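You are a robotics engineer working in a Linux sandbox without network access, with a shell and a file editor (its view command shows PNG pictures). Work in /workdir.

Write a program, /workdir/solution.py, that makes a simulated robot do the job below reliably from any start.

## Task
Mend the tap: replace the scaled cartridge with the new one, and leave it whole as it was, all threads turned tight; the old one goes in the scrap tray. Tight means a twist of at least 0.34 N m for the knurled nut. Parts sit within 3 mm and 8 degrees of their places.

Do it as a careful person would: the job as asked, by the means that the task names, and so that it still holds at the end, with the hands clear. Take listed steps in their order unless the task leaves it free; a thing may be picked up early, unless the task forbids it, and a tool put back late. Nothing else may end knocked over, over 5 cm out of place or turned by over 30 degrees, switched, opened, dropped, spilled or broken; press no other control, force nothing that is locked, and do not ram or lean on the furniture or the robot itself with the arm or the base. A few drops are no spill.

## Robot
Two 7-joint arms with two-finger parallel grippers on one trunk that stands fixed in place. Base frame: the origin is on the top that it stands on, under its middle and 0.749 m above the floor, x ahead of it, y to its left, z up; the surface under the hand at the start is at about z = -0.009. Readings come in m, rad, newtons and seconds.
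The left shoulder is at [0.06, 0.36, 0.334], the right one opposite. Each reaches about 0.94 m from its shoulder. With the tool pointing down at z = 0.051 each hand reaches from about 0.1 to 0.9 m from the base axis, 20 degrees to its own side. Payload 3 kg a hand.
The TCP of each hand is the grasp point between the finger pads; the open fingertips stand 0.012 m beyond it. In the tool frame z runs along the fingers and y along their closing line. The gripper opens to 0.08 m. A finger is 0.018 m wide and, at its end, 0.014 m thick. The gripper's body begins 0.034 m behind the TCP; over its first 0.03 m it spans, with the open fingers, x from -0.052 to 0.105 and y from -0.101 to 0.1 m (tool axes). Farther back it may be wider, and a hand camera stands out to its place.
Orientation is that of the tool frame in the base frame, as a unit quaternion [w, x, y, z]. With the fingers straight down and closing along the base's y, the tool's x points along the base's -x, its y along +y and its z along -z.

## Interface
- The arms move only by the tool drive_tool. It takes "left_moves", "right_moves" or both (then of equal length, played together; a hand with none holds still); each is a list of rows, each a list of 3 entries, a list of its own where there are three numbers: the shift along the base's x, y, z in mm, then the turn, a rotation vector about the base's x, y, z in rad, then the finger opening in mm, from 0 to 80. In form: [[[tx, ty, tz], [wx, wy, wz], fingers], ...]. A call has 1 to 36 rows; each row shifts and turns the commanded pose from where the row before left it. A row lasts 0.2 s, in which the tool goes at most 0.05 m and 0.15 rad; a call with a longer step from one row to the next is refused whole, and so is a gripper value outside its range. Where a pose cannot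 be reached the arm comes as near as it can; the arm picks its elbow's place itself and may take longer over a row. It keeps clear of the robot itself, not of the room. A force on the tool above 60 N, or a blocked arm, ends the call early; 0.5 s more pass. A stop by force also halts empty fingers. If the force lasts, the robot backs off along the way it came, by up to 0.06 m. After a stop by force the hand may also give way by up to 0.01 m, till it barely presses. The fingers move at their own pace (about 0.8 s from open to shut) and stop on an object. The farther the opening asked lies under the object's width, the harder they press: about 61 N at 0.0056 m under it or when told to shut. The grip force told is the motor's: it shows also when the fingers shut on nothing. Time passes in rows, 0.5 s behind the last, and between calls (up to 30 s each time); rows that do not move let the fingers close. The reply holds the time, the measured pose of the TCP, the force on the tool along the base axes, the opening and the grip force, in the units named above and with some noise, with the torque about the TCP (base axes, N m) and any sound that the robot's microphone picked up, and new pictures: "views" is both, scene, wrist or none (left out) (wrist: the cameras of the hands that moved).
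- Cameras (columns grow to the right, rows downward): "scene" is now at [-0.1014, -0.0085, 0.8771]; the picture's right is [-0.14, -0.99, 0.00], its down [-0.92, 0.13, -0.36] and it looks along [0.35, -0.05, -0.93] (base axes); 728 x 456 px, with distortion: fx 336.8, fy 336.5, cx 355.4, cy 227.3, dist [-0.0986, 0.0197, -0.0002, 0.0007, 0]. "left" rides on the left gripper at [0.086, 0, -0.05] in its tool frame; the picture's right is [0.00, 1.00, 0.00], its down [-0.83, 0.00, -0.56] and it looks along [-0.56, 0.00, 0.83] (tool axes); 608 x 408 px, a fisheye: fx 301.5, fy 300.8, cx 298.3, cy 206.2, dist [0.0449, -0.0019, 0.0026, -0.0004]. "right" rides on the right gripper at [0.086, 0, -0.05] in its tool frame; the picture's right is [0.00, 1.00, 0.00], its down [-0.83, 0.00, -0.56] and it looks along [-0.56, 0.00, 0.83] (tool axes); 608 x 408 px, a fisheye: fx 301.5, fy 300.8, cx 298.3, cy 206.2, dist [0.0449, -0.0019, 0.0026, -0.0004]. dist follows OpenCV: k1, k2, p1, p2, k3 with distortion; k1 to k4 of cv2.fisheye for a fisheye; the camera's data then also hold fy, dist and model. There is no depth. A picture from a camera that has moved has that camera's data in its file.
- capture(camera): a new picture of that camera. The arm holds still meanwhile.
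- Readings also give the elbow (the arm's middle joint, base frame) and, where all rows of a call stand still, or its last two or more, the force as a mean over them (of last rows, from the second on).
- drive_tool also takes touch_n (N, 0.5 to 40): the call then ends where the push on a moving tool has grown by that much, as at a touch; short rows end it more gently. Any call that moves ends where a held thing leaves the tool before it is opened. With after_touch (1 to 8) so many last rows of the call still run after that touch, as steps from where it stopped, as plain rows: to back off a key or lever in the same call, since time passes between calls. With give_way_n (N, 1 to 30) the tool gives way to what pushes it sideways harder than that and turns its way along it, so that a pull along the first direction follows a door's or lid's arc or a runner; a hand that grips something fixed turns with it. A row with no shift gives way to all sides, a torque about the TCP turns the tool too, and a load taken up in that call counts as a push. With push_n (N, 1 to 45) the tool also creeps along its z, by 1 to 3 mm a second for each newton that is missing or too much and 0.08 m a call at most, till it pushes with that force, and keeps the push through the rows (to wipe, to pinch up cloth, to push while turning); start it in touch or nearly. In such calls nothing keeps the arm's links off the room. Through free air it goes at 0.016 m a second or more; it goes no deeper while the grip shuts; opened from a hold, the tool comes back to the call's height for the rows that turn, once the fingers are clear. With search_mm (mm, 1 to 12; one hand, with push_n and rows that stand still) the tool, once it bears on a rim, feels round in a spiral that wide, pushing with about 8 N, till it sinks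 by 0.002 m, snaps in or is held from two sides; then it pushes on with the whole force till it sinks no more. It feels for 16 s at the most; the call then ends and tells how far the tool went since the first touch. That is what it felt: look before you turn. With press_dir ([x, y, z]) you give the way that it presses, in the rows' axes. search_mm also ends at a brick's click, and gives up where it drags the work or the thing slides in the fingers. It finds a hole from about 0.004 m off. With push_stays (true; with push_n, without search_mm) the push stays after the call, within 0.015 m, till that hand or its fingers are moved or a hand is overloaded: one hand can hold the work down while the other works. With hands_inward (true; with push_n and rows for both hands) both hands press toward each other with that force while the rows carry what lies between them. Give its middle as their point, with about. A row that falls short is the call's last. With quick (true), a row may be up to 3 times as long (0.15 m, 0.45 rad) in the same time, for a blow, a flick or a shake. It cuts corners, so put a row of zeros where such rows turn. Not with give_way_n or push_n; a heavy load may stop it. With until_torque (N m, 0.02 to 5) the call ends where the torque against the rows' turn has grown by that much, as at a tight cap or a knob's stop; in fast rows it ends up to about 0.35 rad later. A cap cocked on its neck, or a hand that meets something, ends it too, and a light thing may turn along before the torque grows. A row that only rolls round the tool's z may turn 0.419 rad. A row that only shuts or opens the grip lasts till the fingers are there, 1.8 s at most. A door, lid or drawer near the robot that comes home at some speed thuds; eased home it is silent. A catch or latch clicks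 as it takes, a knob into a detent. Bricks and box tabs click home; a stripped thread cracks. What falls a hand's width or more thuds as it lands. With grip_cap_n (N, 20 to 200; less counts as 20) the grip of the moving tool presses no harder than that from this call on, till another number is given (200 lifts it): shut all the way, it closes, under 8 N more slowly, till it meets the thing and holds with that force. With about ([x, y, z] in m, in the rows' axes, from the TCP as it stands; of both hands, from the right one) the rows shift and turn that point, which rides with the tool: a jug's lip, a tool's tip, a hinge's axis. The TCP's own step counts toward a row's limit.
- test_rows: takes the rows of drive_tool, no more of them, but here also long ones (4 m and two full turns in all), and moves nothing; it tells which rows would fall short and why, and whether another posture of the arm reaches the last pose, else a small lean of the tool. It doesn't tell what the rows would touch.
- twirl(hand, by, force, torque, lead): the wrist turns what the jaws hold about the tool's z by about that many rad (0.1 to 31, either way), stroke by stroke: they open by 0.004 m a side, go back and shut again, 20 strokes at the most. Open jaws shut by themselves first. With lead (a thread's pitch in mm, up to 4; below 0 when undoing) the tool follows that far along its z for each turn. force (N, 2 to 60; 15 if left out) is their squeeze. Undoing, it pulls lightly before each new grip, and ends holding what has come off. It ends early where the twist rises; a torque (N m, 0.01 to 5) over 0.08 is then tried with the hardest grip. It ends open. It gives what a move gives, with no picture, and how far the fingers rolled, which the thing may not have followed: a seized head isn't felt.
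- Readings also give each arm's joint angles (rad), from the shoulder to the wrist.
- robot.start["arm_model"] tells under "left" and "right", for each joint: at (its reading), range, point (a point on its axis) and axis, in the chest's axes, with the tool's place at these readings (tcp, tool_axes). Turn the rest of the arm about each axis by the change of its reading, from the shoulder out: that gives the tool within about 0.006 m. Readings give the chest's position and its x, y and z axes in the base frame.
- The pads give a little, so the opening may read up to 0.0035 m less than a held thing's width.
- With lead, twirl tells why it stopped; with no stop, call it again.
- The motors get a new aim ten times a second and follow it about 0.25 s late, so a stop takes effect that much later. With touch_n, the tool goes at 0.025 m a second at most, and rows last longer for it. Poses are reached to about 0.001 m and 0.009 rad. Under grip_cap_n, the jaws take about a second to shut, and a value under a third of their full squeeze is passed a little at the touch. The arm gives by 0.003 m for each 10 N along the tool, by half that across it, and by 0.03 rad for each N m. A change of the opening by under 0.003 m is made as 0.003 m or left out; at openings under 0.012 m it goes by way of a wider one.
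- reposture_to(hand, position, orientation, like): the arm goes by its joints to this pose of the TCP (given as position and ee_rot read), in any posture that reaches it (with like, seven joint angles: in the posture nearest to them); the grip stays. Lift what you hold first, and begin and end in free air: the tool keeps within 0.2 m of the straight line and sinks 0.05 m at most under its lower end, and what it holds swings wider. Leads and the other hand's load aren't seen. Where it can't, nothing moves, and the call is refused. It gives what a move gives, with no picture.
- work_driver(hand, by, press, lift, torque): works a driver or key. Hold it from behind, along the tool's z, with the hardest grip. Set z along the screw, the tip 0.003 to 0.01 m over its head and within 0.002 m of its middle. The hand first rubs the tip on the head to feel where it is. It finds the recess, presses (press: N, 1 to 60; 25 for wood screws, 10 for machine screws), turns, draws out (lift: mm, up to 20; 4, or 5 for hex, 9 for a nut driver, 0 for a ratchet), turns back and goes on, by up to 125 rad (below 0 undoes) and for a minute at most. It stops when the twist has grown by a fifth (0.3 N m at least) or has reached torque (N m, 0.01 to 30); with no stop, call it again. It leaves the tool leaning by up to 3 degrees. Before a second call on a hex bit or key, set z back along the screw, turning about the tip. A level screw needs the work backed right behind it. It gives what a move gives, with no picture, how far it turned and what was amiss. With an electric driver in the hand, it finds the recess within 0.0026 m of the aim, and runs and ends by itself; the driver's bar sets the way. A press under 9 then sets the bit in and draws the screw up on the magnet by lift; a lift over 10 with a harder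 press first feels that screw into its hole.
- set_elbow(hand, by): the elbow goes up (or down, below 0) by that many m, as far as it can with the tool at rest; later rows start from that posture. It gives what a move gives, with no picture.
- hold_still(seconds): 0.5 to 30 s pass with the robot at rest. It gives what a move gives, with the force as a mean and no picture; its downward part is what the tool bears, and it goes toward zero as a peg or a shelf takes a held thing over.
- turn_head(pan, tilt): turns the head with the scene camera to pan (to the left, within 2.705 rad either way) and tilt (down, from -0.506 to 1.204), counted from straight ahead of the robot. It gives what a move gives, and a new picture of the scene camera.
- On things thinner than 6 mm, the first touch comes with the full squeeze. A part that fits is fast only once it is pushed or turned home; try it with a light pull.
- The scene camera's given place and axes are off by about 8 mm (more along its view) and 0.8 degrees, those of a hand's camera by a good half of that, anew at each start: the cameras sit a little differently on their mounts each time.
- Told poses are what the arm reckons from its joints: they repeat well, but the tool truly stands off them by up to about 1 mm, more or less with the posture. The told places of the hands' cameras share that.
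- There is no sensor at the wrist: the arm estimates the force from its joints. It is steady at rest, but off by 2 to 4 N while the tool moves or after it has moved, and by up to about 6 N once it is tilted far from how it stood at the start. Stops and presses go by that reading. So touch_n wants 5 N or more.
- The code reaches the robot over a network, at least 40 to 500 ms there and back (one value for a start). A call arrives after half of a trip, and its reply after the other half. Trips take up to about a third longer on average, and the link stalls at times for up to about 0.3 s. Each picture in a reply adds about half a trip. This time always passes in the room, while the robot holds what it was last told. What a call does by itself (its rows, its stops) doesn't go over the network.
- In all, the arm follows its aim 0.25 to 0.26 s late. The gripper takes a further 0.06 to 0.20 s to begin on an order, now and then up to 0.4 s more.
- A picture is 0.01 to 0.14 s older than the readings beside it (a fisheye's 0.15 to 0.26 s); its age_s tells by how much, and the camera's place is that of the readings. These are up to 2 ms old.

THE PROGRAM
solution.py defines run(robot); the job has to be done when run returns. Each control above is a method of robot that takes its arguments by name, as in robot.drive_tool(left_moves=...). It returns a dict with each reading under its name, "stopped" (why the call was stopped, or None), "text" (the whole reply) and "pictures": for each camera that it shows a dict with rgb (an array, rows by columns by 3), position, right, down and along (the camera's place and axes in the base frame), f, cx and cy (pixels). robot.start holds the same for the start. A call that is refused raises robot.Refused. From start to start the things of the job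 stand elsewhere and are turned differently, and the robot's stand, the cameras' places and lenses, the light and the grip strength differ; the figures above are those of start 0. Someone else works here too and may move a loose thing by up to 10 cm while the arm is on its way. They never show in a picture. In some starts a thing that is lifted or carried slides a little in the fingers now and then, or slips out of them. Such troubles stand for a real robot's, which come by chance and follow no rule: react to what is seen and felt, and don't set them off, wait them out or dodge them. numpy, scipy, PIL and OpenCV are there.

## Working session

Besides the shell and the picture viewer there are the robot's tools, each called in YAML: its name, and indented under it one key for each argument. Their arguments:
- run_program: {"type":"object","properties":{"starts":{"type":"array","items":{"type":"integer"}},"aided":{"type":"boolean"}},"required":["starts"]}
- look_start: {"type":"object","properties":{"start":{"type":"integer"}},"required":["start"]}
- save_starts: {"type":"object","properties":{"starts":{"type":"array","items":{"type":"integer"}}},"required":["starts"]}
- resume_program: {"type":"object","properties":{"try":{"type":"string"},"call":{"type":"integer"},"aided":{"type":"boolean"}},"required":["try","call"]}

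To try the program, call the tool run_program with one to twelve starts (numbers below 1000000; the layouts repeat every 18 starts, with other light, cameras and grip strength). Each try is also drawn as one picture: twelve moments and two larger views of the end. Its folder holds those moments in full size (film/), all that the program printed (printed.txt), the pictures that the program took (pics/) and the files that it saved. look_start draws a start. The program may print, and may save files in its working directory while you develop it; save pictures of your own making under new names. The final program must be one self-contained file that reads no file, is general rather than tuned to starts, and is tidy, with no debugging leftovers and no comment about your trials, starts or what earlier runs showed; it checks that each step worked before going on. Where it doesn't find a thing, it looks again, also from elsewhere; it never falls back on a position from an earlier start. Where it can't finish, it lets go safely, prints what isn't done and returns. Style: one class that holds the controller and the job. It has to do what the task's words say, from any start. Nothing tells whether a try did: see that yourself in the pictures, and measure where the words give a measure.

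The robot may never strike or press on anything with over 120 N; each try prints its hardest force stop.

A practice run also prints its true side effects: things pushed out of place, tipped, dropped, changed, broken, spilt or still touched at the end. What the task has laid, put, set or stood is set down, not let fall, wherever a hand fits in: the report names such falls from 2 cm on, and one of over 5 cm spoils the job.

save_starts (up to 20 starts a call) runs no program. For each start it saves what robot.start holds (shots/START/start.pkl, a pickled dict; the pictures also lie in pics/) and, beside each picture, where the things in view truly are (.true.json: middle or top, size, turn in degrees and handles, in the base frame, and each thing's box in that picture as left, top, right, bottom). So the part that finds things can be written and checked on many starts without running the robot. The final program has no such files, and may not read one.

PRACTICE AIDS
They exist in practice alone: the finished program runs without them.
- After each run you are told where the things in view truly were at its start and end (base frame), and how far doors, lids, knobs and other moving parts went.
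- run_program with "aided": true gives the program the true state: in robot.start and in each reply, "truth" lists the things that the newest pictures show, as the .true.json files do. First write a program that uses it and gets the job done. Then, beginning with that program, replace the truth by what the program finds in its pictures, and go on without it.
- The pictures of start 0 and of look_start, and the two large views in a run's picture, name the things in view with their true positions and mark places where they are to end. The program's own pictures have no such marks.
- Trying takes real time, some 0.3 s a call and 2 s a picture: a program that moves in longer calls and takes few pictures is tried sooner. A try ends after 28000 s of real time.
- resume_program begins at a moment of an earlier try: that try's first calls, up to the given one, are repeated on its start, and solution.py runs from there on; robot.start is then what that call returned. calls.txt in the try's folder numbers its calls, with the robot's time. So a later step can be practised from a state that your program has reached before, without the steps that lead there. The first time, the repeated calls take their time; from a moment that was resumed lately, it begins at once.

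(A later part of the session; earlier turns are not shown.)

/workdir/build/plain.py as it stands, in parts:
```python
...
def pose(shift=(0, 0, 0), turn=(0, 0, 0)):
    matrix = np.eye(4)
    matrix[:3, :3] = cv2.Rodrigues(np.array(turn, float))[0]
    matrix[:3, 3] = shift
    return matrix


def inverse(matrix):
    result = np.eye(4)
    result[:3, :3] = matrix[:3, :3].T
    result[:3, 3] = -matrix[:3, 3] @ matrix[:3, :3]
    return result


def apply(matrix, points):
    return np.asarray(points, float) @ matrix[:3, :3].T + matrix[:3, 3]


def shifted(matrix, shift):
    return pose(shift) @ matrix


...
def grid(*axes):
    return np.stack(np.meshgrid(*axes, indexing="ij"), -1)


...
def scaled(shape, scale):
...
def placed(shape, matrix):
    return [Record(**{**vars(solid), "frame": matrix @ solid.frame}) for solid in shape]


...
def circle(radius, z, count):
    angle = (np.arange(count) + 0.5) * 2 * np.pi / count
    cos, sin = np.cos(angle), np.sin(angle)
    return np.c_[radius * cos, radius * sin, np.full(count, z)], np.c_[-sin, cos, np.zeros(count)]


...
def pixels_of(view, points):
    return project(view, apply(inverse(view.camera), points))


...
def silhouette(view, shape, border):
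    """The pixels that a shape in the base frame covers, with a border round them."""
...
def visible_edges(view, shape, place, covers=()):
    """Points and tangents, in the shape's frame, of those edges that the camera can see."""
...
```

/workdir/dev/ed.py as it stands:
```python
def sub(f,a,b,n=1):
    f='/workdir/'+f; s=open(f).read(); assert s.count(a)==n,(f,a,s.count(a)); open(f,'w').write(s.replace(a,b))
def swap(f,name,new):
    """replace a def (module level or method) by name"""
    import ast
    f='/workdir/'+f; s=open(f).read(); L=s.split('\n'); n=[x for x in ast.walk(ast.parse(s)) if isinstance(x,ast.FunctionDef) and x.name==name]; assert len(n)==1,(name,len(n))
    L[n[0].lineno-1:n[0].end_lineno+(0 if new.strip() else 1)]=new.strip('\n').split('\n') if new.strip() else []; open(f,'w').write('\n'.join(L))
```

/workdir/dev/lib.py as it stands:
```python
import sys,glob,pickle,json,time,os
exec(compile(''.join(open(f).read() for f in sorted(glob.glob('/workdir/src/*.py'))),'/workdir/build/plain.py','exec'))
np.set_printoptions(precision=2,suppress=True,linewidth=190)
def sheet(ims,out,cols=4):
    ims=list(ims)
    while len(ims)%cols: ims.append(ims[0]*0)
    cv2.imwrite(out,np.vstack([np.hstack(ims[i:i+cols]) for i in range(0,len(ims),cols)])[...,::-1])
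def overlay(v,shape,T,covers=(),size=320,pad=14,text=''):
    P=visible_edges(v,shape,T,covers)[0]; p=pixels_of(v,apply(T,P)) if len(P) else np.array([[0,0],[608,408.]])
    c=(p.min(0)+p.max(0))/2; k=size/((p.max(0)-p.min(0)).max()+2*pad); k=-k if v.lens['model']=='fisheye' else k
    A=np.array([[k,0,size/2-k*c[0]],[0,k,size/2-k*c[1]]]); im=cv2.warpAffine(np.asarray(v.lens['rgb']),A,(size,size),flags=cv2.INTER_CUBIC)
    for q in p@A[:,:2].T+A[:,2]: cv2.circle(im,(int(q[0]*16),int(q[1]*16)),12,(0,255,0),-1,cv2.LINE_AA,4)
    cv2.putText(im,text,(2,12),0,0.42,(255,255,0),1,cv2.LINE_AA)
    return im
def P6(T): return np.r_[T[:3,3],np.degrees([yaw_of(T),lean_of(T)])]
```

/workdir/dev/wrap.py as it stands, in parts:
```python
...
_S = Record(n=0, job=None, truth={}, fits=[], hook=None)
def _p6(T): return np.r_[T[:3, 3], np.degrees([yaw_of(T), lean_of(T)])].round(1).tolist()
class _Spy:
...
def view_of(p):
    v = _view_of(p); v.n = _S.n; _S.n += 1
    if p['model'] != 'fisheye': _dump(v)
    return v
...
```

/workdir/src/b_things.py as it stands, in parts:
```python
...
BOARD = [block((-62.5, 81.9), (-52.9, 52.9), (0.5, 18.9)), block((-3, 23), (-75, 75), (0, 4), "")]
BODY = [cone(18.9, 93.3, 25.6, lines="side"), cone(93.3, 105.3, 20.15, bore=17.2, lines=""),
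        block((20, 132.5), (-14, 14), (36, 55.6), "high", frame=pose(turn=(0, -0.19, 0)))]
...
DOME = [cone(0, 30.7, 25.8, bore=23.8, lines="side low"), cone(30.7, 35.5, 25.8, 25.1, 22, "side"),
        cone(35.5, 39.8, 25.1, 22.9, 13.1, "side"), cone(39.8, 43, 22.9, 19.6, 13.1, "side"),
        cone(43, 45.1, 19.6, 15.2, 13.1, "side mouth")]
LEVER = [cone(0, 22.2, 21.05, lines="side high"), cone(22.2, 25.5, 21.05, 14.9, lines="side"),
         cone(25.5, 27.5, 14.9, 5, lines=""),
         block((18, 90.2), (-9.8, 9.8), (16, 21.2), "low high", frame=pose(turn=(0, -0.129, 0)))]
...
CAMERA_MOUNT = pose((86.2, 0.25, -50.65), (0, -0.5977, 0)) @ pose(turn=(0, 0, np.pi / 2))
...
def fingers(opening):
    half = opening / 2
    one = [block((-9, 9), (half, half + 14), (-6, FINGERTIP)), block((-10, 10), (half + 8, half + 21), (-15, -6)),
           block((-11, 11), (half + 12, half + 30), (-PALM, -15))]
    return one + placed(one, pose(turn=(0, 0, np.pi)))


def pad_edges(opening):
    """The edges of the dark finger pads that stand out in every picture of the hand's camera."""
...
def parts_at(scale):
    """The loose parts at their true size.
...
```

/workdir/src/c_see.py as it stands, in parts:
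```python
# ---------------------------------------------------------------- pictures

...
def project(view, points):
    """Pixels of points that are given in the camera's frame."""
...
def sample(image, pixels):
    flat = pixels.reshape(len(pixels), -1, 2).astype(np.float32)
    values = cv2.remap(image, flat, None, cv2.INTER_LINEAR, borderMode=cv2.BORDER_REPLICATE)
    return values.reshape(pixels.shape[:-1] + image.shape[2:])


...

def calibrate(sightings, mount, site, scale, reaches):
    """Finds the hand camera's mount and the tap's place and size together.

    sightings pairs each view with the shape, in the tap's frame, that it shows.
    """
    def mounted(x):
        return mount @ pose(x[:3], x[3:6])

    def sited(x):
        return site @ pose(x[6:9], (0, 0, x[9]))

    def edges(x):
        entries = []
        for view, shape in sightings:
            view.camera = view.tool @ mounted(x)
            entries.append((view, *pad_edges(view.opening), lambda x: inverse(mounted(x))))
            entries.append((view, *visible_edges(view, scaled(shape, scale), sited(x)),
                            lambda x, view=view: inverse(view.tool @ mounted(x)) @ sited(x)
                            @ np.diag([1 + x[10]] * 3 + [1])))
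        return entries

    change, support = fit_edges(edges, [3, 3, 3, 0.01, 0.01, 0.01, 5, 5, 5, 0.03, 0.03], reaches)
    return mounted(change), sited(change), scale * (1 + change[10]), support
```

```bash
cd /workdir && cat > /tmp/e.py <<'E'
exec(open('dev/ed.py').read())
w='dev/wrap.py'
sub(w,"def _p6(T)","""_print, _log = print, open('log.txt', 'w')
def print(*a):
    _print(*a, file=_log); _log.flush()
    if str(a[0]).startswith(('Giving', 'Not done', 'cpu')): _print(' '.join(map(str, a))[:110])
def _p6(T)""")
E
python3 /tmp/e.py; for s in 0 3 4 5 6 7 8 13 14 17; do echo "== $s"; cp runs/019_start$s/printed.txt runs/019_start$s/log.txt; grep -a "CAL" runs/019_start$s/log.txt | tail -n 2 | cut -c1-140;  grep -a "Trying\|bears [0-9]\|limit\|left the tool\|heard" runs/019_start$s/log.txt | cut -c1-150 | uniq -c | head -14; done
```

```text
== 0
   CAL mount [ 4.95 -2.35 -0.88] [-0.19  0.24  0.15] site [195.5   39.07  -7.61 -84.6 ] scale 0.9907 support 0.60
   CAL mount [ 4.79 -2.03 -1.18] [-0.    0.14  0.25] site [195.41  38.96  -9.14 -84.73] scale 0.9955 support 0.64
      1   83.5 lift_clear>rise>move [196.2, 38.8, 202.5] h95.6 l0.2 F[1.0, 0.7, -1.7] Tz0.04 w51.4 ['heard: pop']
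      1  385.3 insert>lower>move [195.8, 39.0, 115.0] h95.4 l0.4 F[4.5, 2.0, -2.3] Tz-0.01 w45.9 ['stopped in row 23 : the force on the tool passed its limit 
      1 The nut bears 0.96 N m
     10 Trying again: the hand can't bring the dome cover to the tap in this grip
== 3
   CAL mount [-6.59  1.1   6.25] [-0.53  0.01  0.35] site [ 268.62  114.71    1.02 -104.88] scale 1.0109 support 0.67
   CAL mount [-6.78  1.2   5.96] [-0.32 -0.01  0.37] site [ 268.44  114.69   -1.57 -104.87] scale 1.0207 support 0.69
      1   81.0 lift_clear>rise>move [268.9, 114.8, 217.4] h94.9 l0.1 F[0.3, -0.3, -0.7] Tz0.02 w52.8 ['heard: pop']
      1  227.6 lift_clear>rise>move [269.2, 114.1, 185.5] h-148.4 l0.0 F[-0.4, -0.4, -1.2] Tz0.00 w10.9 ['stopped in row 5 : the held thing left the tool']
      1 Trying again: the knurled nut slipped out of the fingers
     11 Trying again: the hand can't get at the knurled nut
== 4
   CAL mount [-1.43 -3.89  0.99] [-0.17  0.21 -0.39] site [250.08 152.19  -7.12 -81.54] scale 1.0204 support 0.56
   CAL mount [-1.48 -3.33  0.82] [-0.07  0.03 -0.2 ] site [249.99 151.95  -8.08 -81.75] scale 1.0229 support 0.58
      1   78.6 lift_clear>rise>move [249.3, 151.9, 210.8] h98.3 l0.1 F[1.0, -2.1, -0.4] Tz-0.01 w52.4 ['heard: pop']
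      1  301.2 lift_clear>rise>move [396.4, 153.2, 49.2] h80.0 l0.1 F[1.5, -2.7, 1.7] Tz0.17 w34.4 ['stopped in row 3 : the held thing left the tool']
      1 Trying again: the knurled nut slipped out of the fingers
      1 The nut bears 0.94 N m
      1  502.3 insert [249.8, 152.0, 122.1] h98.2 l0.3 F[2.0, 0.8, 1.4] Tz0.10 w52.2 ['the right tool went since the first touch: [-0.0012, -0.0007, -0.0301]'
== 5
   CAL mount [-2.5  -1.16  3.87] [-0.46 -0.45 -0.52] site [252.86  93.05   7.76 -87.01] scale 1.0016 support 0.53
   CAL mount [-2.71 -4.27  3.16] [-0.37  0.55 -1.75] site [253.17  92.79   7.7  -85.4 ] scale 1.0033 support 0.49
      1   84.4 lift_clear>rise>move [253.1, 92.3, 220.8] h94.6 l0.2 F[0.8, 1.3, -0.5] Tz-0.30 w54.1 ['heard: pop']
      1 Trying again: the dome cover is not where it was let go
     11 Trying again: the hand can't get at the dome cover
== 6
   CAL mount [-0.58 -1.22 -2.94] [-0.26  0.13  0.46] site [244.13  48.39  -0.27 -84.92] scale 0.9903 support 0.63
   CAL mount [-0.71 -1.04 -3.21] [-0.09  0.1   0.52] site [243.97  48.25  -1.75 -85.02] scale 0.9952 support 0.64
      1   89.7 lift_clear>rise>move [243.3, 48.1, 209.7] h95.3 l0.2 F[0.4, 0.1, -1.2] Tz0.09 w51.0 ['heard: pop']
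      1 The nut bears 0.56 N m
== 7
   CAL mount [-0.75 -2.19  4.54] [-0.41 -0.01  0.68] site [254.85  78.43  -9.7  -92.03] scale 1.0433 support 0.57
   CAL mount [-0.71 -1.8   4.3 ] [-0.31 -0.11  0.81] site [254.7   78.41 -11.03 -92.13] scale 1.0481 support 0.58
      1   83.9 lift_clear>rise>move [254.5, 78.7, 213.9] h88.1 l0.1 F[0.1, -0.2, -1.5] Tz-0.10 w53.7 ['heard: pop']
      1 The nut bears 0.83 N m
      1 Trying again: the lever is not down in its seat
== 8
   CAL mount [ 3.84  3.15 -8.43] [ 0.15 -0.07  0.08] site [ 244.65    7.43   -2.36 -104.45] scale 1.0500 support 0.60
   CAL mount [ 3.85  3.43 -8.55] [ 0.21 -0.14  0.16] site [ 244.56    7.53   -3.88 -104.56] scale 1.0544 support 0.60
      1   92.0 lift_clear>rise>move [244.4, 7.2, 223.5] h95.6 l0.5 F[-1.3, 0.1, -0.8] Tz0.19 w54.4 ['heard: pop']
      1 The nut bears 0.97 N m
     12 Trying again: the hand can't get at the dome cover
== 13
   CAL mount [-7.36 -4.69  7.62] [-0.1   1.84 -2.45] site [252.19  12.34  -4.29 -91.8 ] scale 1.0350 support 0.60
   CAL mount [-7.52 -4.43  7.42] [ 0.06  1.75 -2.42] site [252.15  12.44  -6.69 -91.68] scale 1.0446 support 0.63
      1   81.6 lift_clear>rise>move [251.9, 11.8, 216.2] h88.1 l0.4 F[-0.2, -0.7, -3.5] Tz-0.03 w52.6 ['heard: pop']
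      1 The nut bears 0.96 N m
      9 Trying again: the dome cover is not down in its seat
      1  751.8 insert [251.5, 0.2, 150.8] h87.8 l19.5 F[-0.4, -2.4, 0.9] Tz-0.02 w52.6 ['the right tool went since the first touch: [0.0006, -0.004, -0.0158]'
      1 Trying again: the dome cover stopped 26 mm over its seat
      2 Trying again: something is in the way under the dome cover
== 14
   CAL mount [ 1.51 -5.76  0.63] [-0.02  1.04 -1.16] site [270.37  76.06  -3.3  -99.16] scale 1.0767 support 0.60
   CAL mount [ 3.2  -5.95  0.17] [ 0.    0.91 -0.69] site [270.63  76.03  -9.06 -99.46] scale 1.1002 support 0.60
     12 Trying again: the hand met something on its way down to the dome cover
== 17
   CAL mount [-0.62 -3.    1.41] [-0.59  0.04 -0.04] site [235.95 -32.94   1.4  -98.9 ] scale 1.0103 support 0.66
   CAL mount [-0.72 -2.39  1.02] [-0.39 -0.13  0.17] site [235.68 -32.76  -1.43 -99.17] scale 1.0209 support 0.67
      1   80.6 lift_clear>rise>move [236.3, -33.6, 216.2] h81.0 l0.3 F[0.6, -1.9, -2.4] Tz-0.12 w52.5 ['heard: pop']
      1 Trying again: the arm was stopped on its way
      1 The nut bears 0.83 N m
      1 Trying again: the lever is not down in its seat
```

```bash
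cd /workdir && cat >> dev/lib.py <<'E'
def load(f):
    d=pickle.load(open(f,'rb')); v=view_of(d['pic']); v.d=d; v.f=f; v.who=d['who']; v.truth=d['truth']; v.state=d['state']; v.part=d['part']
    if d['tool'] is not None:
        v.tool,v.opening=d['tool'],d['opening']; v.camera=v.tool@d['state']['mount']
        v.usable[silhouette(v,placed(fingers(v.opening),v.tool),2)]=0
    return v
def who(f): return pickle.load(open(f,'rb'))['who']
def files(run): return sorted(glob.glob(f'/workdir/runs/{run}/v*.pkl'))
def last_state(run): return pickle.load(open(files(run)[-1],'rb'))['state']
def draw(v,items,k=1.0):
    im=cv2.resize(np.asarray(v.lens['rgb']),None,fx=k,fy=k,interpolation=cv2.INTER_CUBIC)
    for P,col in items:
        if len(P):
            for q in (pixels_of(v,P)+0.5)*k-0.5: cv2.circle(im,(int(q[0]*16),int(q[1]*16)),12,col,-1,cv2.LINE_AA,4)
    return np.ascontiguousarray(im[::-1,::-1]) if v.lens['model']=='fisheye' else im
E
cat > /tmp/a.py <<'E'
exec(open('dev/lib.py').read())
whole = BOARD + BODY + placed(DOME, pose((0, 0, 93.35))) + placed(LEVER, pose((0, 0, 140.2), (0, 0.04, 0)))
ims=[]
for run in ['019_start5','019_start13','019_start14']:
    st=last_state(run)
    fs=[f for f in files(run) if 'measure_whole_tap' in who(f)]
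    for f in fs[1:4:2]:
        v=load(f); v.camera=v.tool@st['mount']
        P=apply(st['site'],visible_edges(v,scaled(whole,st['scale']),st['site'])[0])
        ims.append(draw(v,[(P,(0,255,0)),(apply(v.tool,pad_edges(v.opening)[0]),(255,0,0))],1.6)[20:440,170:810])
sheet(ims,'pics/a.png',2)
E
python3 /tmp/a.py
```

```text
(no output)
```

View /workdir/pics/a.png

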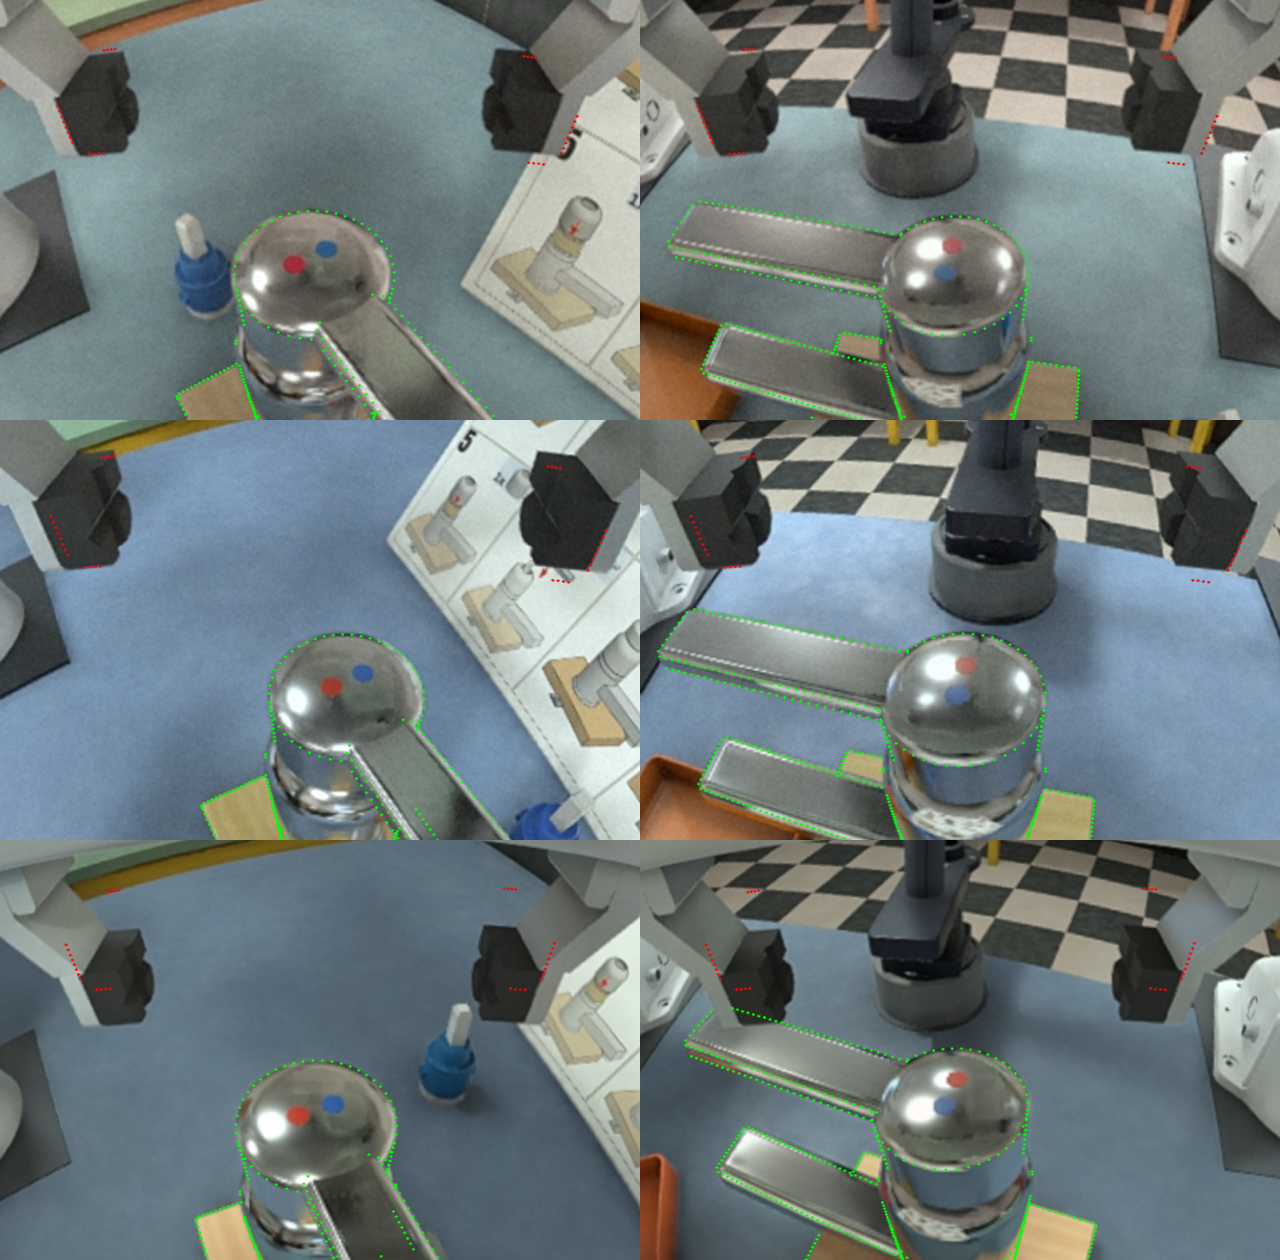

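```bash
cd /workdir && cat > /tmp/e.py <<'E'
exec(open('dev/ed.py').read())
f='src/c_see.py'
sub(f,'def calibrate(','''def find_mount(view, opening):
    """The hand camera's mount, roughly: where it must sit to show the dark finger pads as it does."""
    shifts = grid(*[np.arange(-18, 18.1, 1.2)] * 3).reshape(-1, 1, 3)

    def brightness(*patches):
        points = np.concatenate([grid(*patch).reshape(-1, 3) for patch in patches]) + [0, opening / 2, 0]
        points = np.r_[points, points * [1, -1, 1]]
        return sample(view.tones[..., 0], project(view, apply(inverse(CAMERA_MOUNT), points - shifts)))

    pads = brightness(([9], [2, 7.5], [-3, 2, 8]), ([-8, 0], [2, 5], [-4.5]), ([-4], [0.5], [-2, 4]))
    around = brightness(([9], [10.5, 12], [-2, 2, 7]), ([9], [2, 7], [11]), ([-10], [2, 5], [-6.5]), ([-7], [-2], [-2, 4]))
    contrast = np.minimum(around - pads.mean(1, keepdims=True), 0.5).mean(1) - pads.std(1)
    return shifted(CAMERA_MOUNT, shifts[contrast.argmax(), 0])


def calibrate(''')
E
python3 /tmp/e.py; cat > /tmp/a.py <<'E'
exec(open('dev/lib.py').read())
ims=[]
def show(v,op,name):
    t=time.time(); m=find_mount(v,op); v.camera=m
    im=draw(v,[(pad_edges(op)[0],(255,0,0))],1)
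    c=(np.array([607,407])-pixels_of(v,np.array([[0,45,0],[0,-45,0.]]))).astype(int)
    a=np.hstack([cv2.getRectSubPix(im,(90,100),(float(x),float(y))) for x,y in c]); cv2.putText(a,name,(2,12),0,0.45,(255,255,0),1); ims.append(a)
    return (m-CAMERA_MOUNT)[:3,3]
for run in ['018_start1','018_start2']+[f'019_start{s}' for s in (0,3,4,5,6,7,8,13,14,17)]:
    v=load(files(run)[1]); print(run,show(v,v.opening,run[4:]),(last_state(run)['mount']-CAMERA_MOUNT)[:3,3])
for s in range(18):
    st=pickle.load(open(f'shots/{s}/start.pkl','rb')); print(s,show(view_of(st['pictures']['right']),80,str(s)),end=' ')
sheet(ims,'pics/a.png',6)
E
python3 /tmp/a.py
```

```text
018_start1 [ 1.2 -1.2 -1.2] [-0.1  -1.48  0.96]
018_start2 [ 1.2 -2.4 -7.2] [ 0.95 -2.39 -6.22]
019_start0 [ 6.  -2.4 -2.4] [ 4.79 -2.03 -1.18]
019_start3 [-6.   1.2  4.8] [-6.78  1.2   5.96]
019_start4 [-1.2 -2.4 -0. ] [-1.48 -3.33  0.82]
019_start5 [ 1.2 -3.6 -0. ] [-2.71 -4.27  3.16]
019_start6 [ 1.2 -1.2 -4.8] [-0.71 -1.04 -3.21]
019_start7 [-0.  -3.6  3.6] [-0.71 -1.8   4.3 ]
019_start8 [ 4.8  2.4 -8.4] [ 3.85  3.43 -8.55]
019_start13 [-7.2 -0.   9.6] [-7.52 -4.43  7.42]
019_start14 [ 3.6 -3.6 -9.6] [ 3.2  -5.95  0.17]
019_start17 [-0.  -3.6 -1.2] [-0.72 -2.39  1.02]
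0 [ 6.  -2.4 -1.2] 1 [-0. -0. -0.] 2 [ 2.4 -2.4 -8.4] 3 [-6.   1.2  4.8] 4 [-0.  -3.6 -0. ] 5 [ 1.2 -4.8  1.2] 6 [-0.  -1.2 -3.6] 7 [-1.2 -3.6  3.6] 8 [ 4.8  2.4 -8.4] 9 [-3.6 -4.8  1.2] 10 [-3.6  1.2  4.8] 11 [-0.   1.2  3.6] 12 [ 4.8 -1.2 -0. ] 13 [-7.2 -0.   9.6] 14 [ 3.6 -3.6 -9.6] 15 [ 1.2 -2.4  1.2] 16 [-2.4  1.2  1.2] 17 [-1.2 -3.6  1.2] 
```

View /workdir/pics/a.png

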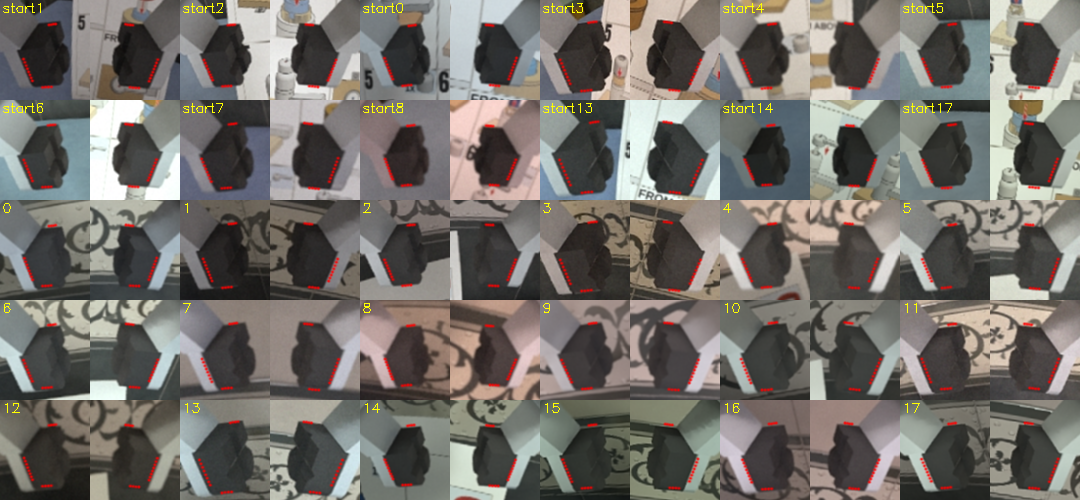

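```bash
cd /workdir && for s in 4 6 7 17; do echo "== $s"; sed -n '/Done: put the stop ring on/,/Done: press the dome/p' runs/019_start$s/log.txt | grep -a "insert>lower\| insert \[\|pick>set_f\|fit v" | cut -c1-250 | sed 's/the right tool went since the first touch//; s/the force on the tool changed by as much as was asked/touch/; s/it sank and bears again, or is held from two sides/sank/' ; done; grep -a -B12 -A1 "nut bears" runs/019_start6/log.txt | cut -c1-130;  grep -a -B3 -A3 "arm was stopped" runs/019_start17/log.txt | cut -c1-330
```

```text
== 4
   fit v43 dome cover 0.57 [427.4, 70.8, -7.2, -100.3, 0.1] ('TRUE', [0.427, 0.07, 0.015], -0.008, -100.0, 0)
 485.8 pick>set_fingers [427.9, 71.3, 27.5] h79.6 l0.2 F[2.1, 0.4, 0.8] Tz0.05 w49.6 
   fit v45 dome cover 0.34 [250.7, 153.5, 174.1, -81.6, 0.4] ('TRUE', [0.252, 0.152, 0.197], 0.174, -82.0, 0)
   fit v45 dome cover 0.52 [250.5, 156.5, 173.2, -81.6, 1.2] ('TRUE', [0.252, 0.152, 0.197], 0.174, -82.0, 0)
 497.0 insert>lower>move [250.7, 152.6, 152.0] h98.2 l0.3 F[1.8, -1.1, 1.4] Tz0.05 w52.2 ['stopped in row 17 : touch']
 498.1 insert>lower>move [250.7, 152.6, 152.0] h98.2 l0.3 F[0.5, -1.4, 2.0] Tz0.12 w52.2 ['stopped in row 2 : touch']
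 502.3 insert [249.8, 152.0, 122.1] h98.2 l0.3 F[2.0, 0.8, 1.4] Tz0.10 w52.2 [': [-0.0012, -0.0007, -0.0301]', 'heard: snap', 'stopped in row 3 : sank']
   fit v46 dome cover 0.62 [249.7, 151.2, 87.4, -81.7, 0.3] ('TRUE', [0.25, 0.151, 0.11], 0.087, -82.0, 0)
== 6
   fit v44 dome cover 0.61 [348.6, 264.3, -0.4, -79.9, 0.0] ('TRUE', [0.348, 0.265, 0.021], -0.001, -80.0, 0)
 712.5 pick>set_fingers [348.5, 264.4, 33.4] h100.1 l0.2 F[0.2, -1.2, 1.8] Tz-0.10 w48.4 
   fit v46 dome cover 0.38 [244.5, 49.9, 174.7, -85.0, 0.4] ('TRUE', [0.244, 0.049, 0.197], 0.174, -85.0, 0)
   fit v46 dome cover 0.58 [243.8, 55.1, 173.1, -85.0, 2.1] ('TRUE', [0.244, 0.049, 0.197], 0.174, -85.0, 0)
 728.5 insert>lower>move [244.1, 48.3, 126.8] h94.9 l0.2 F[0.1, 0.1, 0.3] Tz0.10 w51.0 ['stopped in row 26 : touch']
 730.0 insert>lower>move [244.2, 48.3, 126.8] h94.9 l0.2 F[0.0, 0.2, 0.0] Tz0.15 w51.0 ['stopped in row 2 : touch']
 735.7 insert [244.4, 47.7, 126.7] h94.8 l0.8 F[0.0, 0.1, 0.9] Tz0.03 w51.0 [': [0.0001, -0.0008, 0.0002]', 'stopped in row 3 : sank']
   fit v47 dome cover 0.62 [244.4, 48.1, 92.5, -85.2, 0.3] ('TRUE', [0.244, 0.048, 0.115], 0.092, -85.0, 0)
== 7
   fit v41 dome cover 0.60 [348.3, -104.7, -9.8, -79.7, 0.2] ('TRUE', [0.349, -0.105, 0.014], -0.01, -80.0, 0)
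 557.4 pick>set_fingers [348.8, -104.3, 26.6] h80.2 l0.5 F[-0.2, -0.8, 0.1] Tz-0.01 w51.3 
   fit v43 dome cover 0.43 [256.1, 78.7, 173.3, -91.8, 0.1] ('TRUE', [0.257, 0.078, 0.198], 0.174, -92.0, 0)
   fit v43 dome cover 0.52 [258.0, 81.6, 172.5, -91.8, 1.5] ('TRUE', [0.257, 0.078, 0.198], 0.174, -92.0, 0)
 572.8 insert>lower>move [254.4, 78.9, 124.9] h68.0 l0.6 F[-0.9, -1.2, -0.3] Tz-0.04 w53.7 ['stopped in row 27 : touch']
 574.1 insert>lower>move [254.6, 79.0, 124.9] h68.0 l0.6 F[-1.2, -1.9, 1.0] Tz-0.04 w53.7 ['stopped in row 2 : touch']
 579.6 insert [255.1, 78.3, 124.6] h66.9 l0.4 F[-1.0, -0.3, 1.0] Tz0.13 w53.7 [': [0.0002, -0.0008, -0.0001]', 'stopped in row 3 : sank']
   fit v44 dome cover 0.55 [254.9, 78.4, 88.1, -93.0, 0.3] ('TRUE', [0.256, 0.078, 0.112], 0.088, -92.0, 0)
== 17
   fit v40 dome cover 0.56 [188.9, 102.9, 0.6, -79.9, 0.2] ('TRUE', [0.189, 0.104, 0.022], -0.001, -80.0, 0)
 497.6 pick>set_fingers [189.0, 103.3, 35.5] h100.1 l0.5 F[1.4, -0.5, 2.1] Tz0.10 w52.1 
   fit v42 dome cover 0.67 [236.8, -30.8, 178.9, -99.1, 0.6] ('TRUE', [0.237, -0.031, 0.202], 0.178, -99.0, 0)
   fit v42 dome cover 0.67 [236.8, -30.8, 178.9, -99.1, 0.7] ('TRUE', [0.237, -0.031, 0.202], 0.178, -99.0, 0)
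 510.4 insert>lower>move [235.0, -32.9, 147.3] h80.9 l0.4 F[2.1, -2.2, -1.4] Tz0.02 w52.5 ['stopped in row 21 : touch']
 512.2 insert>lower>move [235.3, -32.9, 137.2] h80.9 l0.4 F[2.0, -2.3, 1.9] Tz0.12 w52.5 ['stopped in row 5 : touch']
 513.4 insert>lower>move [235.9, -32.7, 135.1] h80.3 l0.9 F[2.2, -4.2, 0.4] Tz0.13 w52.5 ['stopped in row 3 : touch']
 520.4 insert [235.6, -34.0, 130.7] h80.8 l1.0 F[2.3, -3.9, 9.3] Tz0.07 w52.5 [': [-0.0002, -0.0014, -0.004]', 'stopped in row 3 : sank']
   fit v43 dome cover 0.61 [235.6, -33.2, 95.3, -99.2, 0.3] ('TRUE', [0.236, -0.033, 0.118], 0.095, -99.0, 0)
 636.5 insert>tighten [244.1, 48.3, 124.2] h10.7 l0.3 F[0.9, 2.1, -0.3] Tz0.11 w46.0 
 640.8 insert>tighten>regrip_nut [244.8, 47.8, 126.5] h-149.4 l0.3 F[-0.7, 0.4, 0.7] Tz-0.05 w57.0 
 642.0 insert>tighten>regrip_nut>move [243.2, 48.1, 124.8] h-148.9 l0.3 F[0.0, 1.2, 0.9] Tz-0.01 w57.0 
 644.0 insert>tighten>regrip_nut>set_fingers [243.5, 47.8, 124.7] h-148.9 l0.3 F[0.1, -3.2, 2.3] Tz0.01 w46.0 
 648.4 insert>tighten [243.4, 48.6, 124.6] h154.1 l0.1 F[-2.3, -1.8, 2.6] Tz-0.01 w45.8 ['stopped in row 12 : the torque grew by t
 649.6 insert>tighten [243.3, 48.6, 124.6] h152.2 l0.1 F[-1.2, -0.7, 0.8] Tz0.55 w46.0 
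 650.8 insert>tighten [243.2, 48.8, 124.5] h149.3 l0.1 F[-0.9, 0.6, -0.2] Tz0.42 w46.2 
 652.0 insert>tighten [243.7, 48.6, 124.5] h146.4 l0.2 F[-0.4, 0.6, -0.1] Tz0.47 w46.2 
 653.2 insert>tighten [243.6, 48.7, 124.5] h143.3 l0.1 F[0.7, 0.0, -0.7] Tz0.23 w46.2 
 654.3 insert>tighten [243.6, 48.8, 124.5] h140.1 l0.1 F[-0.2, -0.7, 1.0] Tz0.20 w46.2 
 655.5 insert>tighten [243.6, 48.8, 124.5] h137.4 l0.1 F[-0.1, -0.2, -0.5] Tz0.17 w46.2 
 656.7 insert>tighten [243.7, 48.8, 124.5] h134.7 l0.1 F[0.3, -0.8, 0.5] Tz0.21 w45.8 
The nut bears 0.56 N m
 658.3 insert>let_go>set_fingers [243.7, 48.8, 124.4] h133.9 l0.1 F[0.1, 0.0, 0.1] Tz-0.04 w69.7 
 261.0 set_down>let_go>rise>move [91.1, -148.8, 132.8] h-119.6 l18.7 F[3.9, -2.9, -2.0] Tz-0.25 w33.8 
Done: put the old cartridge in the scrap tray
 266.9 pick>approach>go_above>travel [309.4, -133.3, 127.6] h58.3 l1.2 F[2.9, -1.9, -1.9] Tz0.00 w33.8 ([-0.518, -1.218, 1.546, 2.808, 1.449, 1.236, -1.19], ["right hand out of reach, approached as far as the arm can: row 25 (row 25: the arm would meet the robot's body; short by 0.004 m and 0.07 rad)"])
Trying again: the arm was stopped on its way
 268.5 pick>approach>go_above>travel [321.7, -132.4, 127.6] h47.6 l0.1 F[0.7, -2.0, -0.8] Tz-0.05 w33.8 ([-0.578, -1.07, 1.546, 2.77, 1.351, 1.115, -0.995], [])
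 269.3 pick>approach>look [321.6, -132.4, 127.6] h47.8 l0.0 F[0.8, -2.0, -0.8] Tz-0.05 w33.8 
   match v27 new cartridge 0.55 [319.7, -132.0, 1.4, -159.5, 0.0]
```

```bash
cd /workdir && cat > dev/slides.py <<'E'
exec(open('dev/lib.py').read())
N={'lever': 'tap lever', 'stop ring': 'scald stop ring', 'old cartridge': 'scaled cartridge'}
for run in sorted(glob.glob('runs/'+sys.argv[1])):
    ref=None; pos={}
    for f in files(run[5:]):
        d=pickle.load(open(f,'rb'))
        if d['tool'] is None: continue
        for k,t in d['truth'].items():
            c=np.array(t.get('centre') or t.get('top'))*1000
            if k in pos and k!=N.get(d['part'],d['part']) and np.linalg.norm(c-pos[k])>6 or k in pos and 'approach' in d['who'] and np.linalg.norm(c-pos[k])>6: print(run,f[-8:],'MOVED',k,c-pos[k],d['part'],d['who'][-3:],t.get('tilt'))
            pos[k]=c
        t=d['truth'].get(N.get(d['part'],d['part']))
        if not t: continue
        rel=apply(inverse(d['tool']),np.array(t['centre'])*1000)
        if d['who'][-1]=='bring' or d['who'][-2:]==['bring','look'] or d['who'][-1]=='pick': ref=rel,t['tilt']
        elif 'check_grip' in d['who'] and ref and (np.linalg.norm(rel-ref[0])>1.5 or t['tilt']>3): print(run,f[-8:],'SLIDE',d['part'],rel-ref[0],ref[1],t['tilt'])
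E
python3 dev/slides.py '019*'
```

```text
runs/019_start0 v021.pkl SLIDE knurled nut [-0.06 -0.04  2.8 ] 0 1
runs/019_start0 v032.pkl MOVED knurled nut [-42.  37.   0.] knurled nut ['bring', 'pick', 'approach'] 0
runs/019_start0 v051.pkl SLIDE stop ring [ 0.25 -0.67  5.9 ] 0 0
runs/019_start13 v011.pkl SLIDE dome cover [ 0.05 -1.29  1.8 ] 0 1
runs/019_start13 v078.pkl SLIDE dome cover [ 0.34 -0.33  2.71] 0 0
runs/019_start13 v079.pkl SLIDE dome cover [-0.3   0.57  2.29] 0 18
runs/019_start13 v080.pkl SLIDE dome cover [-0.33  1.01  2.3 ] 0 15
runs/019_start13 v081.pkl SLIDE dome cover [-0.23 -0.04  2.25] 0 13
runs/019_start17 v011.pkl SLIDE dome cover [-0.27 -0.12 -1.71] 0 0
runs/019_start4 v037.pkl SLIDE knurled nut [-0.24 -0.66  2.4 ] 0 0
runs/019_start6 v007.pkl SLIDE lever [ 0.27  0.65 -0.54] 3 4
runs/019_start8 v032.pkl MOVED dome cover [-48.  59.   0.] knurled nut ['bring', 'pick', 'approach'] 0
runs/019_start8 v038.pkl SLIDE stop ring [ 0.08 -0.41 -6.9 ] 0 0
```

```bash
cd /workdir && cat >> dev/lib.py <<'E'
NAMES={'lever': 'tap lever', 'stop ring': 'scald stop ring', 'old cartridge': 'scaled cartridge'}
ORDER=['lever','dome cover','stop ring','knurled nut','old cartridge','new cartridge']
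GOOD=['018_start1','018_start2']+[f'019_start{s}' for s in (0,3,4,6,7,8,17)]
def index(runs):
    out=[]
    for run in runs:
        c=f'/workdir/runs/{run}/index.pk'
        if not os.path.exists(c):
            L=[]
            for f in files(run):
                d=pickle.load(open(f,'rb')); d.pop('pic'); d['state'].pop('room',0); L.append(dict(d,f=f,run=run))
            pickle.dump(L,open(c,'wb'))
        out+=pickle.load(open(c,'rb'))
    return out
def part_of(name,scale): return parts_at(scale)[ORDER.index(name)]
def true_pose(truth,name,scale):
    t=truth.get(NAMES.get(name,name))
    if not t: return None
    c=np.array(t['centre'])*1000; off={'lever':(34,0,17),'dome cover':(0,0,22.5),'stop ring':(0,0,4.25),'knurled nut':(0,0,13.6)}.get(name,(0,0,38.7))
    return pose(c,(0,0,np.radians(t['yaw'])))@pose(turn=(0,np.radians(t['tilt'])*(name=='lever'),0))@pose(-np.array(off)*scale)
E
cat > /tmp/a.py <<'E'
exec(open('dev/lib.py').read())
ims=[]
for e in index(GOOD):
    if e['part']=='stop ring' and 'check_grip' in e['who']:
        v=load(e['f']); s=v.state['scale']; T=true_pose(v.truth,e['part'],s)
        ims.append(overlay(v,part_of(e['part'],s).shape,T,size=300,pad=26,text=e['run'][4:]+e['f'][-8:-4]))
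print(len(ims)); sheet(ims[:12],'pics/a.png',4)
E
python3 /tmp/a.py; sed -n '/Done: put the new cartridge in/,/Done: screw/p' runs/019_start6/log.txt | grep -a "insert>lower\| insert \[\|tighten \[\|fit v" | cut -c1-150;  sed -n '/Done: take the stop ring off/,/Done: take the knu/p' runs/019_start6/log.txt | grep -a "regrip_nut>set_f\|fit v" | cut -c1-150
```

```text
17
   fit v36 knurled nut 0.73 [523.8, -358.9, -2.3, 120.1, 0.1] ('TRUE', [0.523, -0.359, 0.012], -0.001, -112.0, 0)
   fit v38 knurled nut 0.63 [245.0, 49.5, 175.1, 155.0, 1.0] ('TRUE', [0.245, 0.048, 0.189], 0.176, -77.0, 0)
   fit v38 knurled nut 0.67 [245.0, 49.7, 175.0, 155.0, 1.1] ('TRUE', [0.245, 0.048, 0.189], 0.176, -77.0, 0)
 451.9 insert>lower>move [244.2, 48.6, 123.5] h95.2 l0.6 F[0.9, -0.5, 1.3] Tz0.03 w46.2 ['stopped in row 23 : the force on the tool changed by as much
 457.6 insert [244.2, 48.6, 123.2] h94.6 l0.5 F[0.1, 0.1, 0.9] Tz0.02 w46.2 ['the right tool went since the first touch: [0.0, 0.0, -0.0002]', 'stoppe
 470.6 insert>tighten [244.6, 48.4, 128.9] h10.4 l0.4 F[-1.0, -1.6, 3.8] Tz0.04 w46.2 
 471.8 insert>tighten [244.6, 48.4, 128.9] h10.4 l0.4 F[-0.4, -0.4, 1.0] Tz-0.02 w46.2 
 485.4 insert>tighten [245.0, 48.1, 127.3] h10.0 l0.4 F[3.4, 0.3, -0.2] Tz0.02 w46.2 
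 486.6 insert>tighten [245.0, 48.1, 127.3] h10.0 l0.4 F[4.0, 1.7, -0.6] Tz0.03 w46.2 
 500.5 insert>tighten [244.3, 48.3, 126.4] h9.9 l0.2 F[3.8, -1.9, 0.9] Tz0.03 w45.8 
 501.7 insert>tighten [244.3, 48.3, 126.4] h9.9 l0.3 F[4.3, -0.3, 0.5] Tz0.02 w45.8 
 515.7 insert>tighten [244.4, 48.2, 126.2] h10.4 l0.2 F[2.5, -0.3, 0.6] Tz0.05 w46.2 
 516.9 insert>tighten [244.4, 48.2, 126.2] h10.2 l0.3 F[2.5, -0.1, 0.4] Tz-0.02 w46.2 
 530.5 insert>tighten [244.5, 48.1, 125.6] h10.6 l0.3 F[-1.1, -0.3, 2.1] Tz-0.01 w46.2 
 531.7 insert>tighten [244.5, 48.1, 125.6] h10.7 l0.5 F[-0.7, -0.3, 1.5] Tz-0.02 w46.2 
 545.2 insert>tighten [243.9, 48.3, 124.2] h10.9 l0.2 F[0.3, -0.6, 0.3] Tz0.41 w45.8 
 546.4 insert>tighten [243.9, 48.3, 124.2] h10.7 l0.2 F[0.4, -0.1, 0.2] Tz0.38 w45.8 
 563.1 insert>tighten [244.3, 48.2, 124.6] h10.4 l0.3 F[0.1, -0.7, 0.9] Tz0.12 w45.8 
 565.1 insert>tighten [244.3, 48.2, 124.6] h10.4 l0.3 F[0.9, 0.9, 0.6] Tz-0.05 w45.8 
 576.2 insert>tighten [244.1, 48.3, 123.2] h155.9 l0.1 F[-0.3, 0.1, -0.8] Tz-0.12 w45.8 ['stopped in row 10 : the torque grew by the amount asked']
 577.4 insert>tighten [244.0, 48.4, 123.2] h154.3 l0.1 F[1.1, 1.6, -0.4] Tz0.37 w46.0 
 578.7 insert>tighten [244.2, 48.3, 123.2] h151.4 l0.0 F[0.5, -0.9, -0.3] Tz0.43 w46.2 
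 579.9 insert>tighten [244.2, 48.3, 123.2] h148.3 l0.0 F[-0.9, -1.1, 1.8] Tz0.36 w46.2 
 581.0 insert>tighten [244.2, 48.3, 123.2] h145.3 l0.0 F[-1.1, 0.0, 0.4] Tz0.23 w46.2 
 582.2 insert>tighten [244.2, 48.3, 123.2] h142.2 l0.0 F[-0.5, 0.3, 1.4] Tz0.21 w46.2 
 583.4 insert>tighten [244.2, 48.4, 123.2] h139.5 l0.0 F[-0.4, -0.2, 2.4] Tz0.19 w46.0 
 584.6 insert>tighten [244.1, 48.5, 123.2] h136.9 l0.0 F[-1.0, -0.1, 1.1] Tz0.41 w45.8 
 599.8 insert>tighten [243.7, 48.0, 124.3] h10.9 l0.5 F[0.6, -0.9, 3.5] Tz0.34 w45.8 
 601.0 insert>tighten [243.7, 48.0, 124.3] h10.8 l0.6 F[1.5, 4.5, 1.1] Tz0.16 w45.8 
 610.5 insert>tighten [244.5, 48.1, 124.5] h-177.5 l0.1 F[1.1, -0.4, 1.3] Tz-0.18 w46.0 ['stopped in row 7 : the torque grew by the amount asked']
 611.7 insert>tighten [243.6, 48.0, 124.4] h-179.1 l0.2 F[2.5, -1.4, 1.0] Tz0.41 w46.0 
 612.9 insert>tighten [243.2, 48.1, 124.4] h178.2 l0.2 F[-0.8, -0.8, 1.2] Tz0.40 w46.2 
 614.1 insert>tighten [243.1, 48.1, 124.4] h175.2 l0.2 F[0.0, 0.2, 1.3] Tz0.33 w46.2 
 615.3 insert>tighten [243.8, 48.1, 124.4] h172.2 l0.2 F[1.4, -0.5, 1.0] Tz0.28 w46.2 
 616.4 insert>tighten [243.4, 48.2, 124.4] h169.1 l0.2 F[-0.4, -2.0, 2.5] Tz0.28 w46.2 
 617.6 insert>tighten [243.4, 48.2, 124.4] h166.0 l0.2 F[-0.5, -0.2, 0.1] Tz0.17 w46.2 
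 618.8 insert>tighten [243.4, 48.3, 124.4] h163.1 l0.2 F[-0.8, -0.8, 0.9] Tz-0.02 w45.8 
 634.6 insert>tighten [244.1, 48.3, 124.1] h11.0 l0.3 F[0.1, 0.4, 0.5] Tz0.30 w46.0 
 636.5 insert>tighten [244.1, 48.3, 124.2] h10.7 l0.3 F[0.9, 2.1, -0.3] Tz0.11 w46.0 
 648.4 insert>tighten [243.4, 48.6, 124.6] h154.1 l0.1 F[-2.3, -1.8, 2.6] Tz-0.01 w45.8 ['stopped in row 12 : the torque grew by the amount asked']
 649.6 insert>tighten [243.3, 48.6, 124.6] h152.2 l0.1 F[-1.2, -0.7, 0.8] Tz0.55 w46.0 
 650.8 insert>tighten [243.2, 48.8, 124.5] h149.3 l0.1 F[-0.9, 0.6, -0.2] Tz0.42 w46.2 
 652.0 insert>tighten [243.7, 48.6, 124.5] h146.4 l0.2 F[-0.4, 0.6, -0.1] Tz0.47 w46.2 
 653.2 insert>tighten [243.6, 48.7, 124.5] h143.3 l0.1 F[0.7, 0.0, -0.7] Tz0.23 w46.2 
 654.3 insert>tighten [243.6, 48.8, 124.5] h140.1 l0.1 F[-0.2, -0.7, 1.0] Tz0.20 w46.2 
 655.5 insert>tighten [243.6, 48.8, 124.5] h137.4 l0.1 F[-0.1, -0.2, -0.5] Tz0.17 w46.2 
 656.7 insert>tighten [243.7, 48.8, 124.5] h134.7 l0.1 F[0.3, -0.8, 0.5] Tz0.21 w45.8 
   fit v39 knurled nut 0.76 [244.3, 48.0, 93.2, -85.0, 0.4] ('TRUE', [0.244, 0.048, 0.107], 0.094, 158.0, 0)
   fit v19 knurled nut 0.74 [244.0, 48.0, 92.8, -85.0, 0.3] ('TRUE', [0.244, 0.048, 0.107], 0.093, -85.0, 0)
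 170.5 pick>unscrew>regrip_nut>set_fingers [243.4, 48.0, 123.8] h10.4 l0.2 F[0.1, 0.5, -0.2] Tz0.01 w45.8 
 182.4 pick>unscrew>regrip_nut>set_fingers [244.3, 48.0, 123.8] h10.9 l0.4 F[0.0, -0.4, 0.9] Tz0.10 w46.2 
 196.3 pick>unscrew>regrip_nut>set_fingers [243.9, 48.0, 123.8] h10.3 l0.3 F[-0.7, 0.3, 1.2] Tz0.06 w46.2 
 208.7 pick>unscrew>regrip_nut>set_fingers [243.9, 48.2, 124.8] h10.6 l0.4 F[-0.2, 0.2, 0.4] Tz0.06 w46.0 
 220.9 pick>unscrew>regrip_nut>set_fingers [244.3, 48.3, 124.3] h10.6 l0.5 F[0.5, -1.4, 1.2] Tz0.06 w46.2 
 235.0 pick>unscrew>regrip_nut>set_fingers [244.4, 48.2, 124.2] h10.4 l0.2 F[-0.3, 0.1, -0.2] Tz0.12 w46.4 
   fit v21 knurled nut 0.76 [523.9, -359.7, 44.5, 120.0, 0.9] ('TRUE', [0.523, -0.36, 0.058], 0.045, -112.0, 0)
   fit v21 knurled nut 0.81 [523.8, -360.0, 44.6, 120.0, 0.4] ('TRUE', [0.523, -0.36, 0.058], 0.045, -112.0, 0)
   fit v22 knurled nut 0.73 [523.7, -359.2, -1.9, 120.1, 0.0] ('TRUE', [0.523, -0.359, 0.012], -0.001, -112.0, 0)
```

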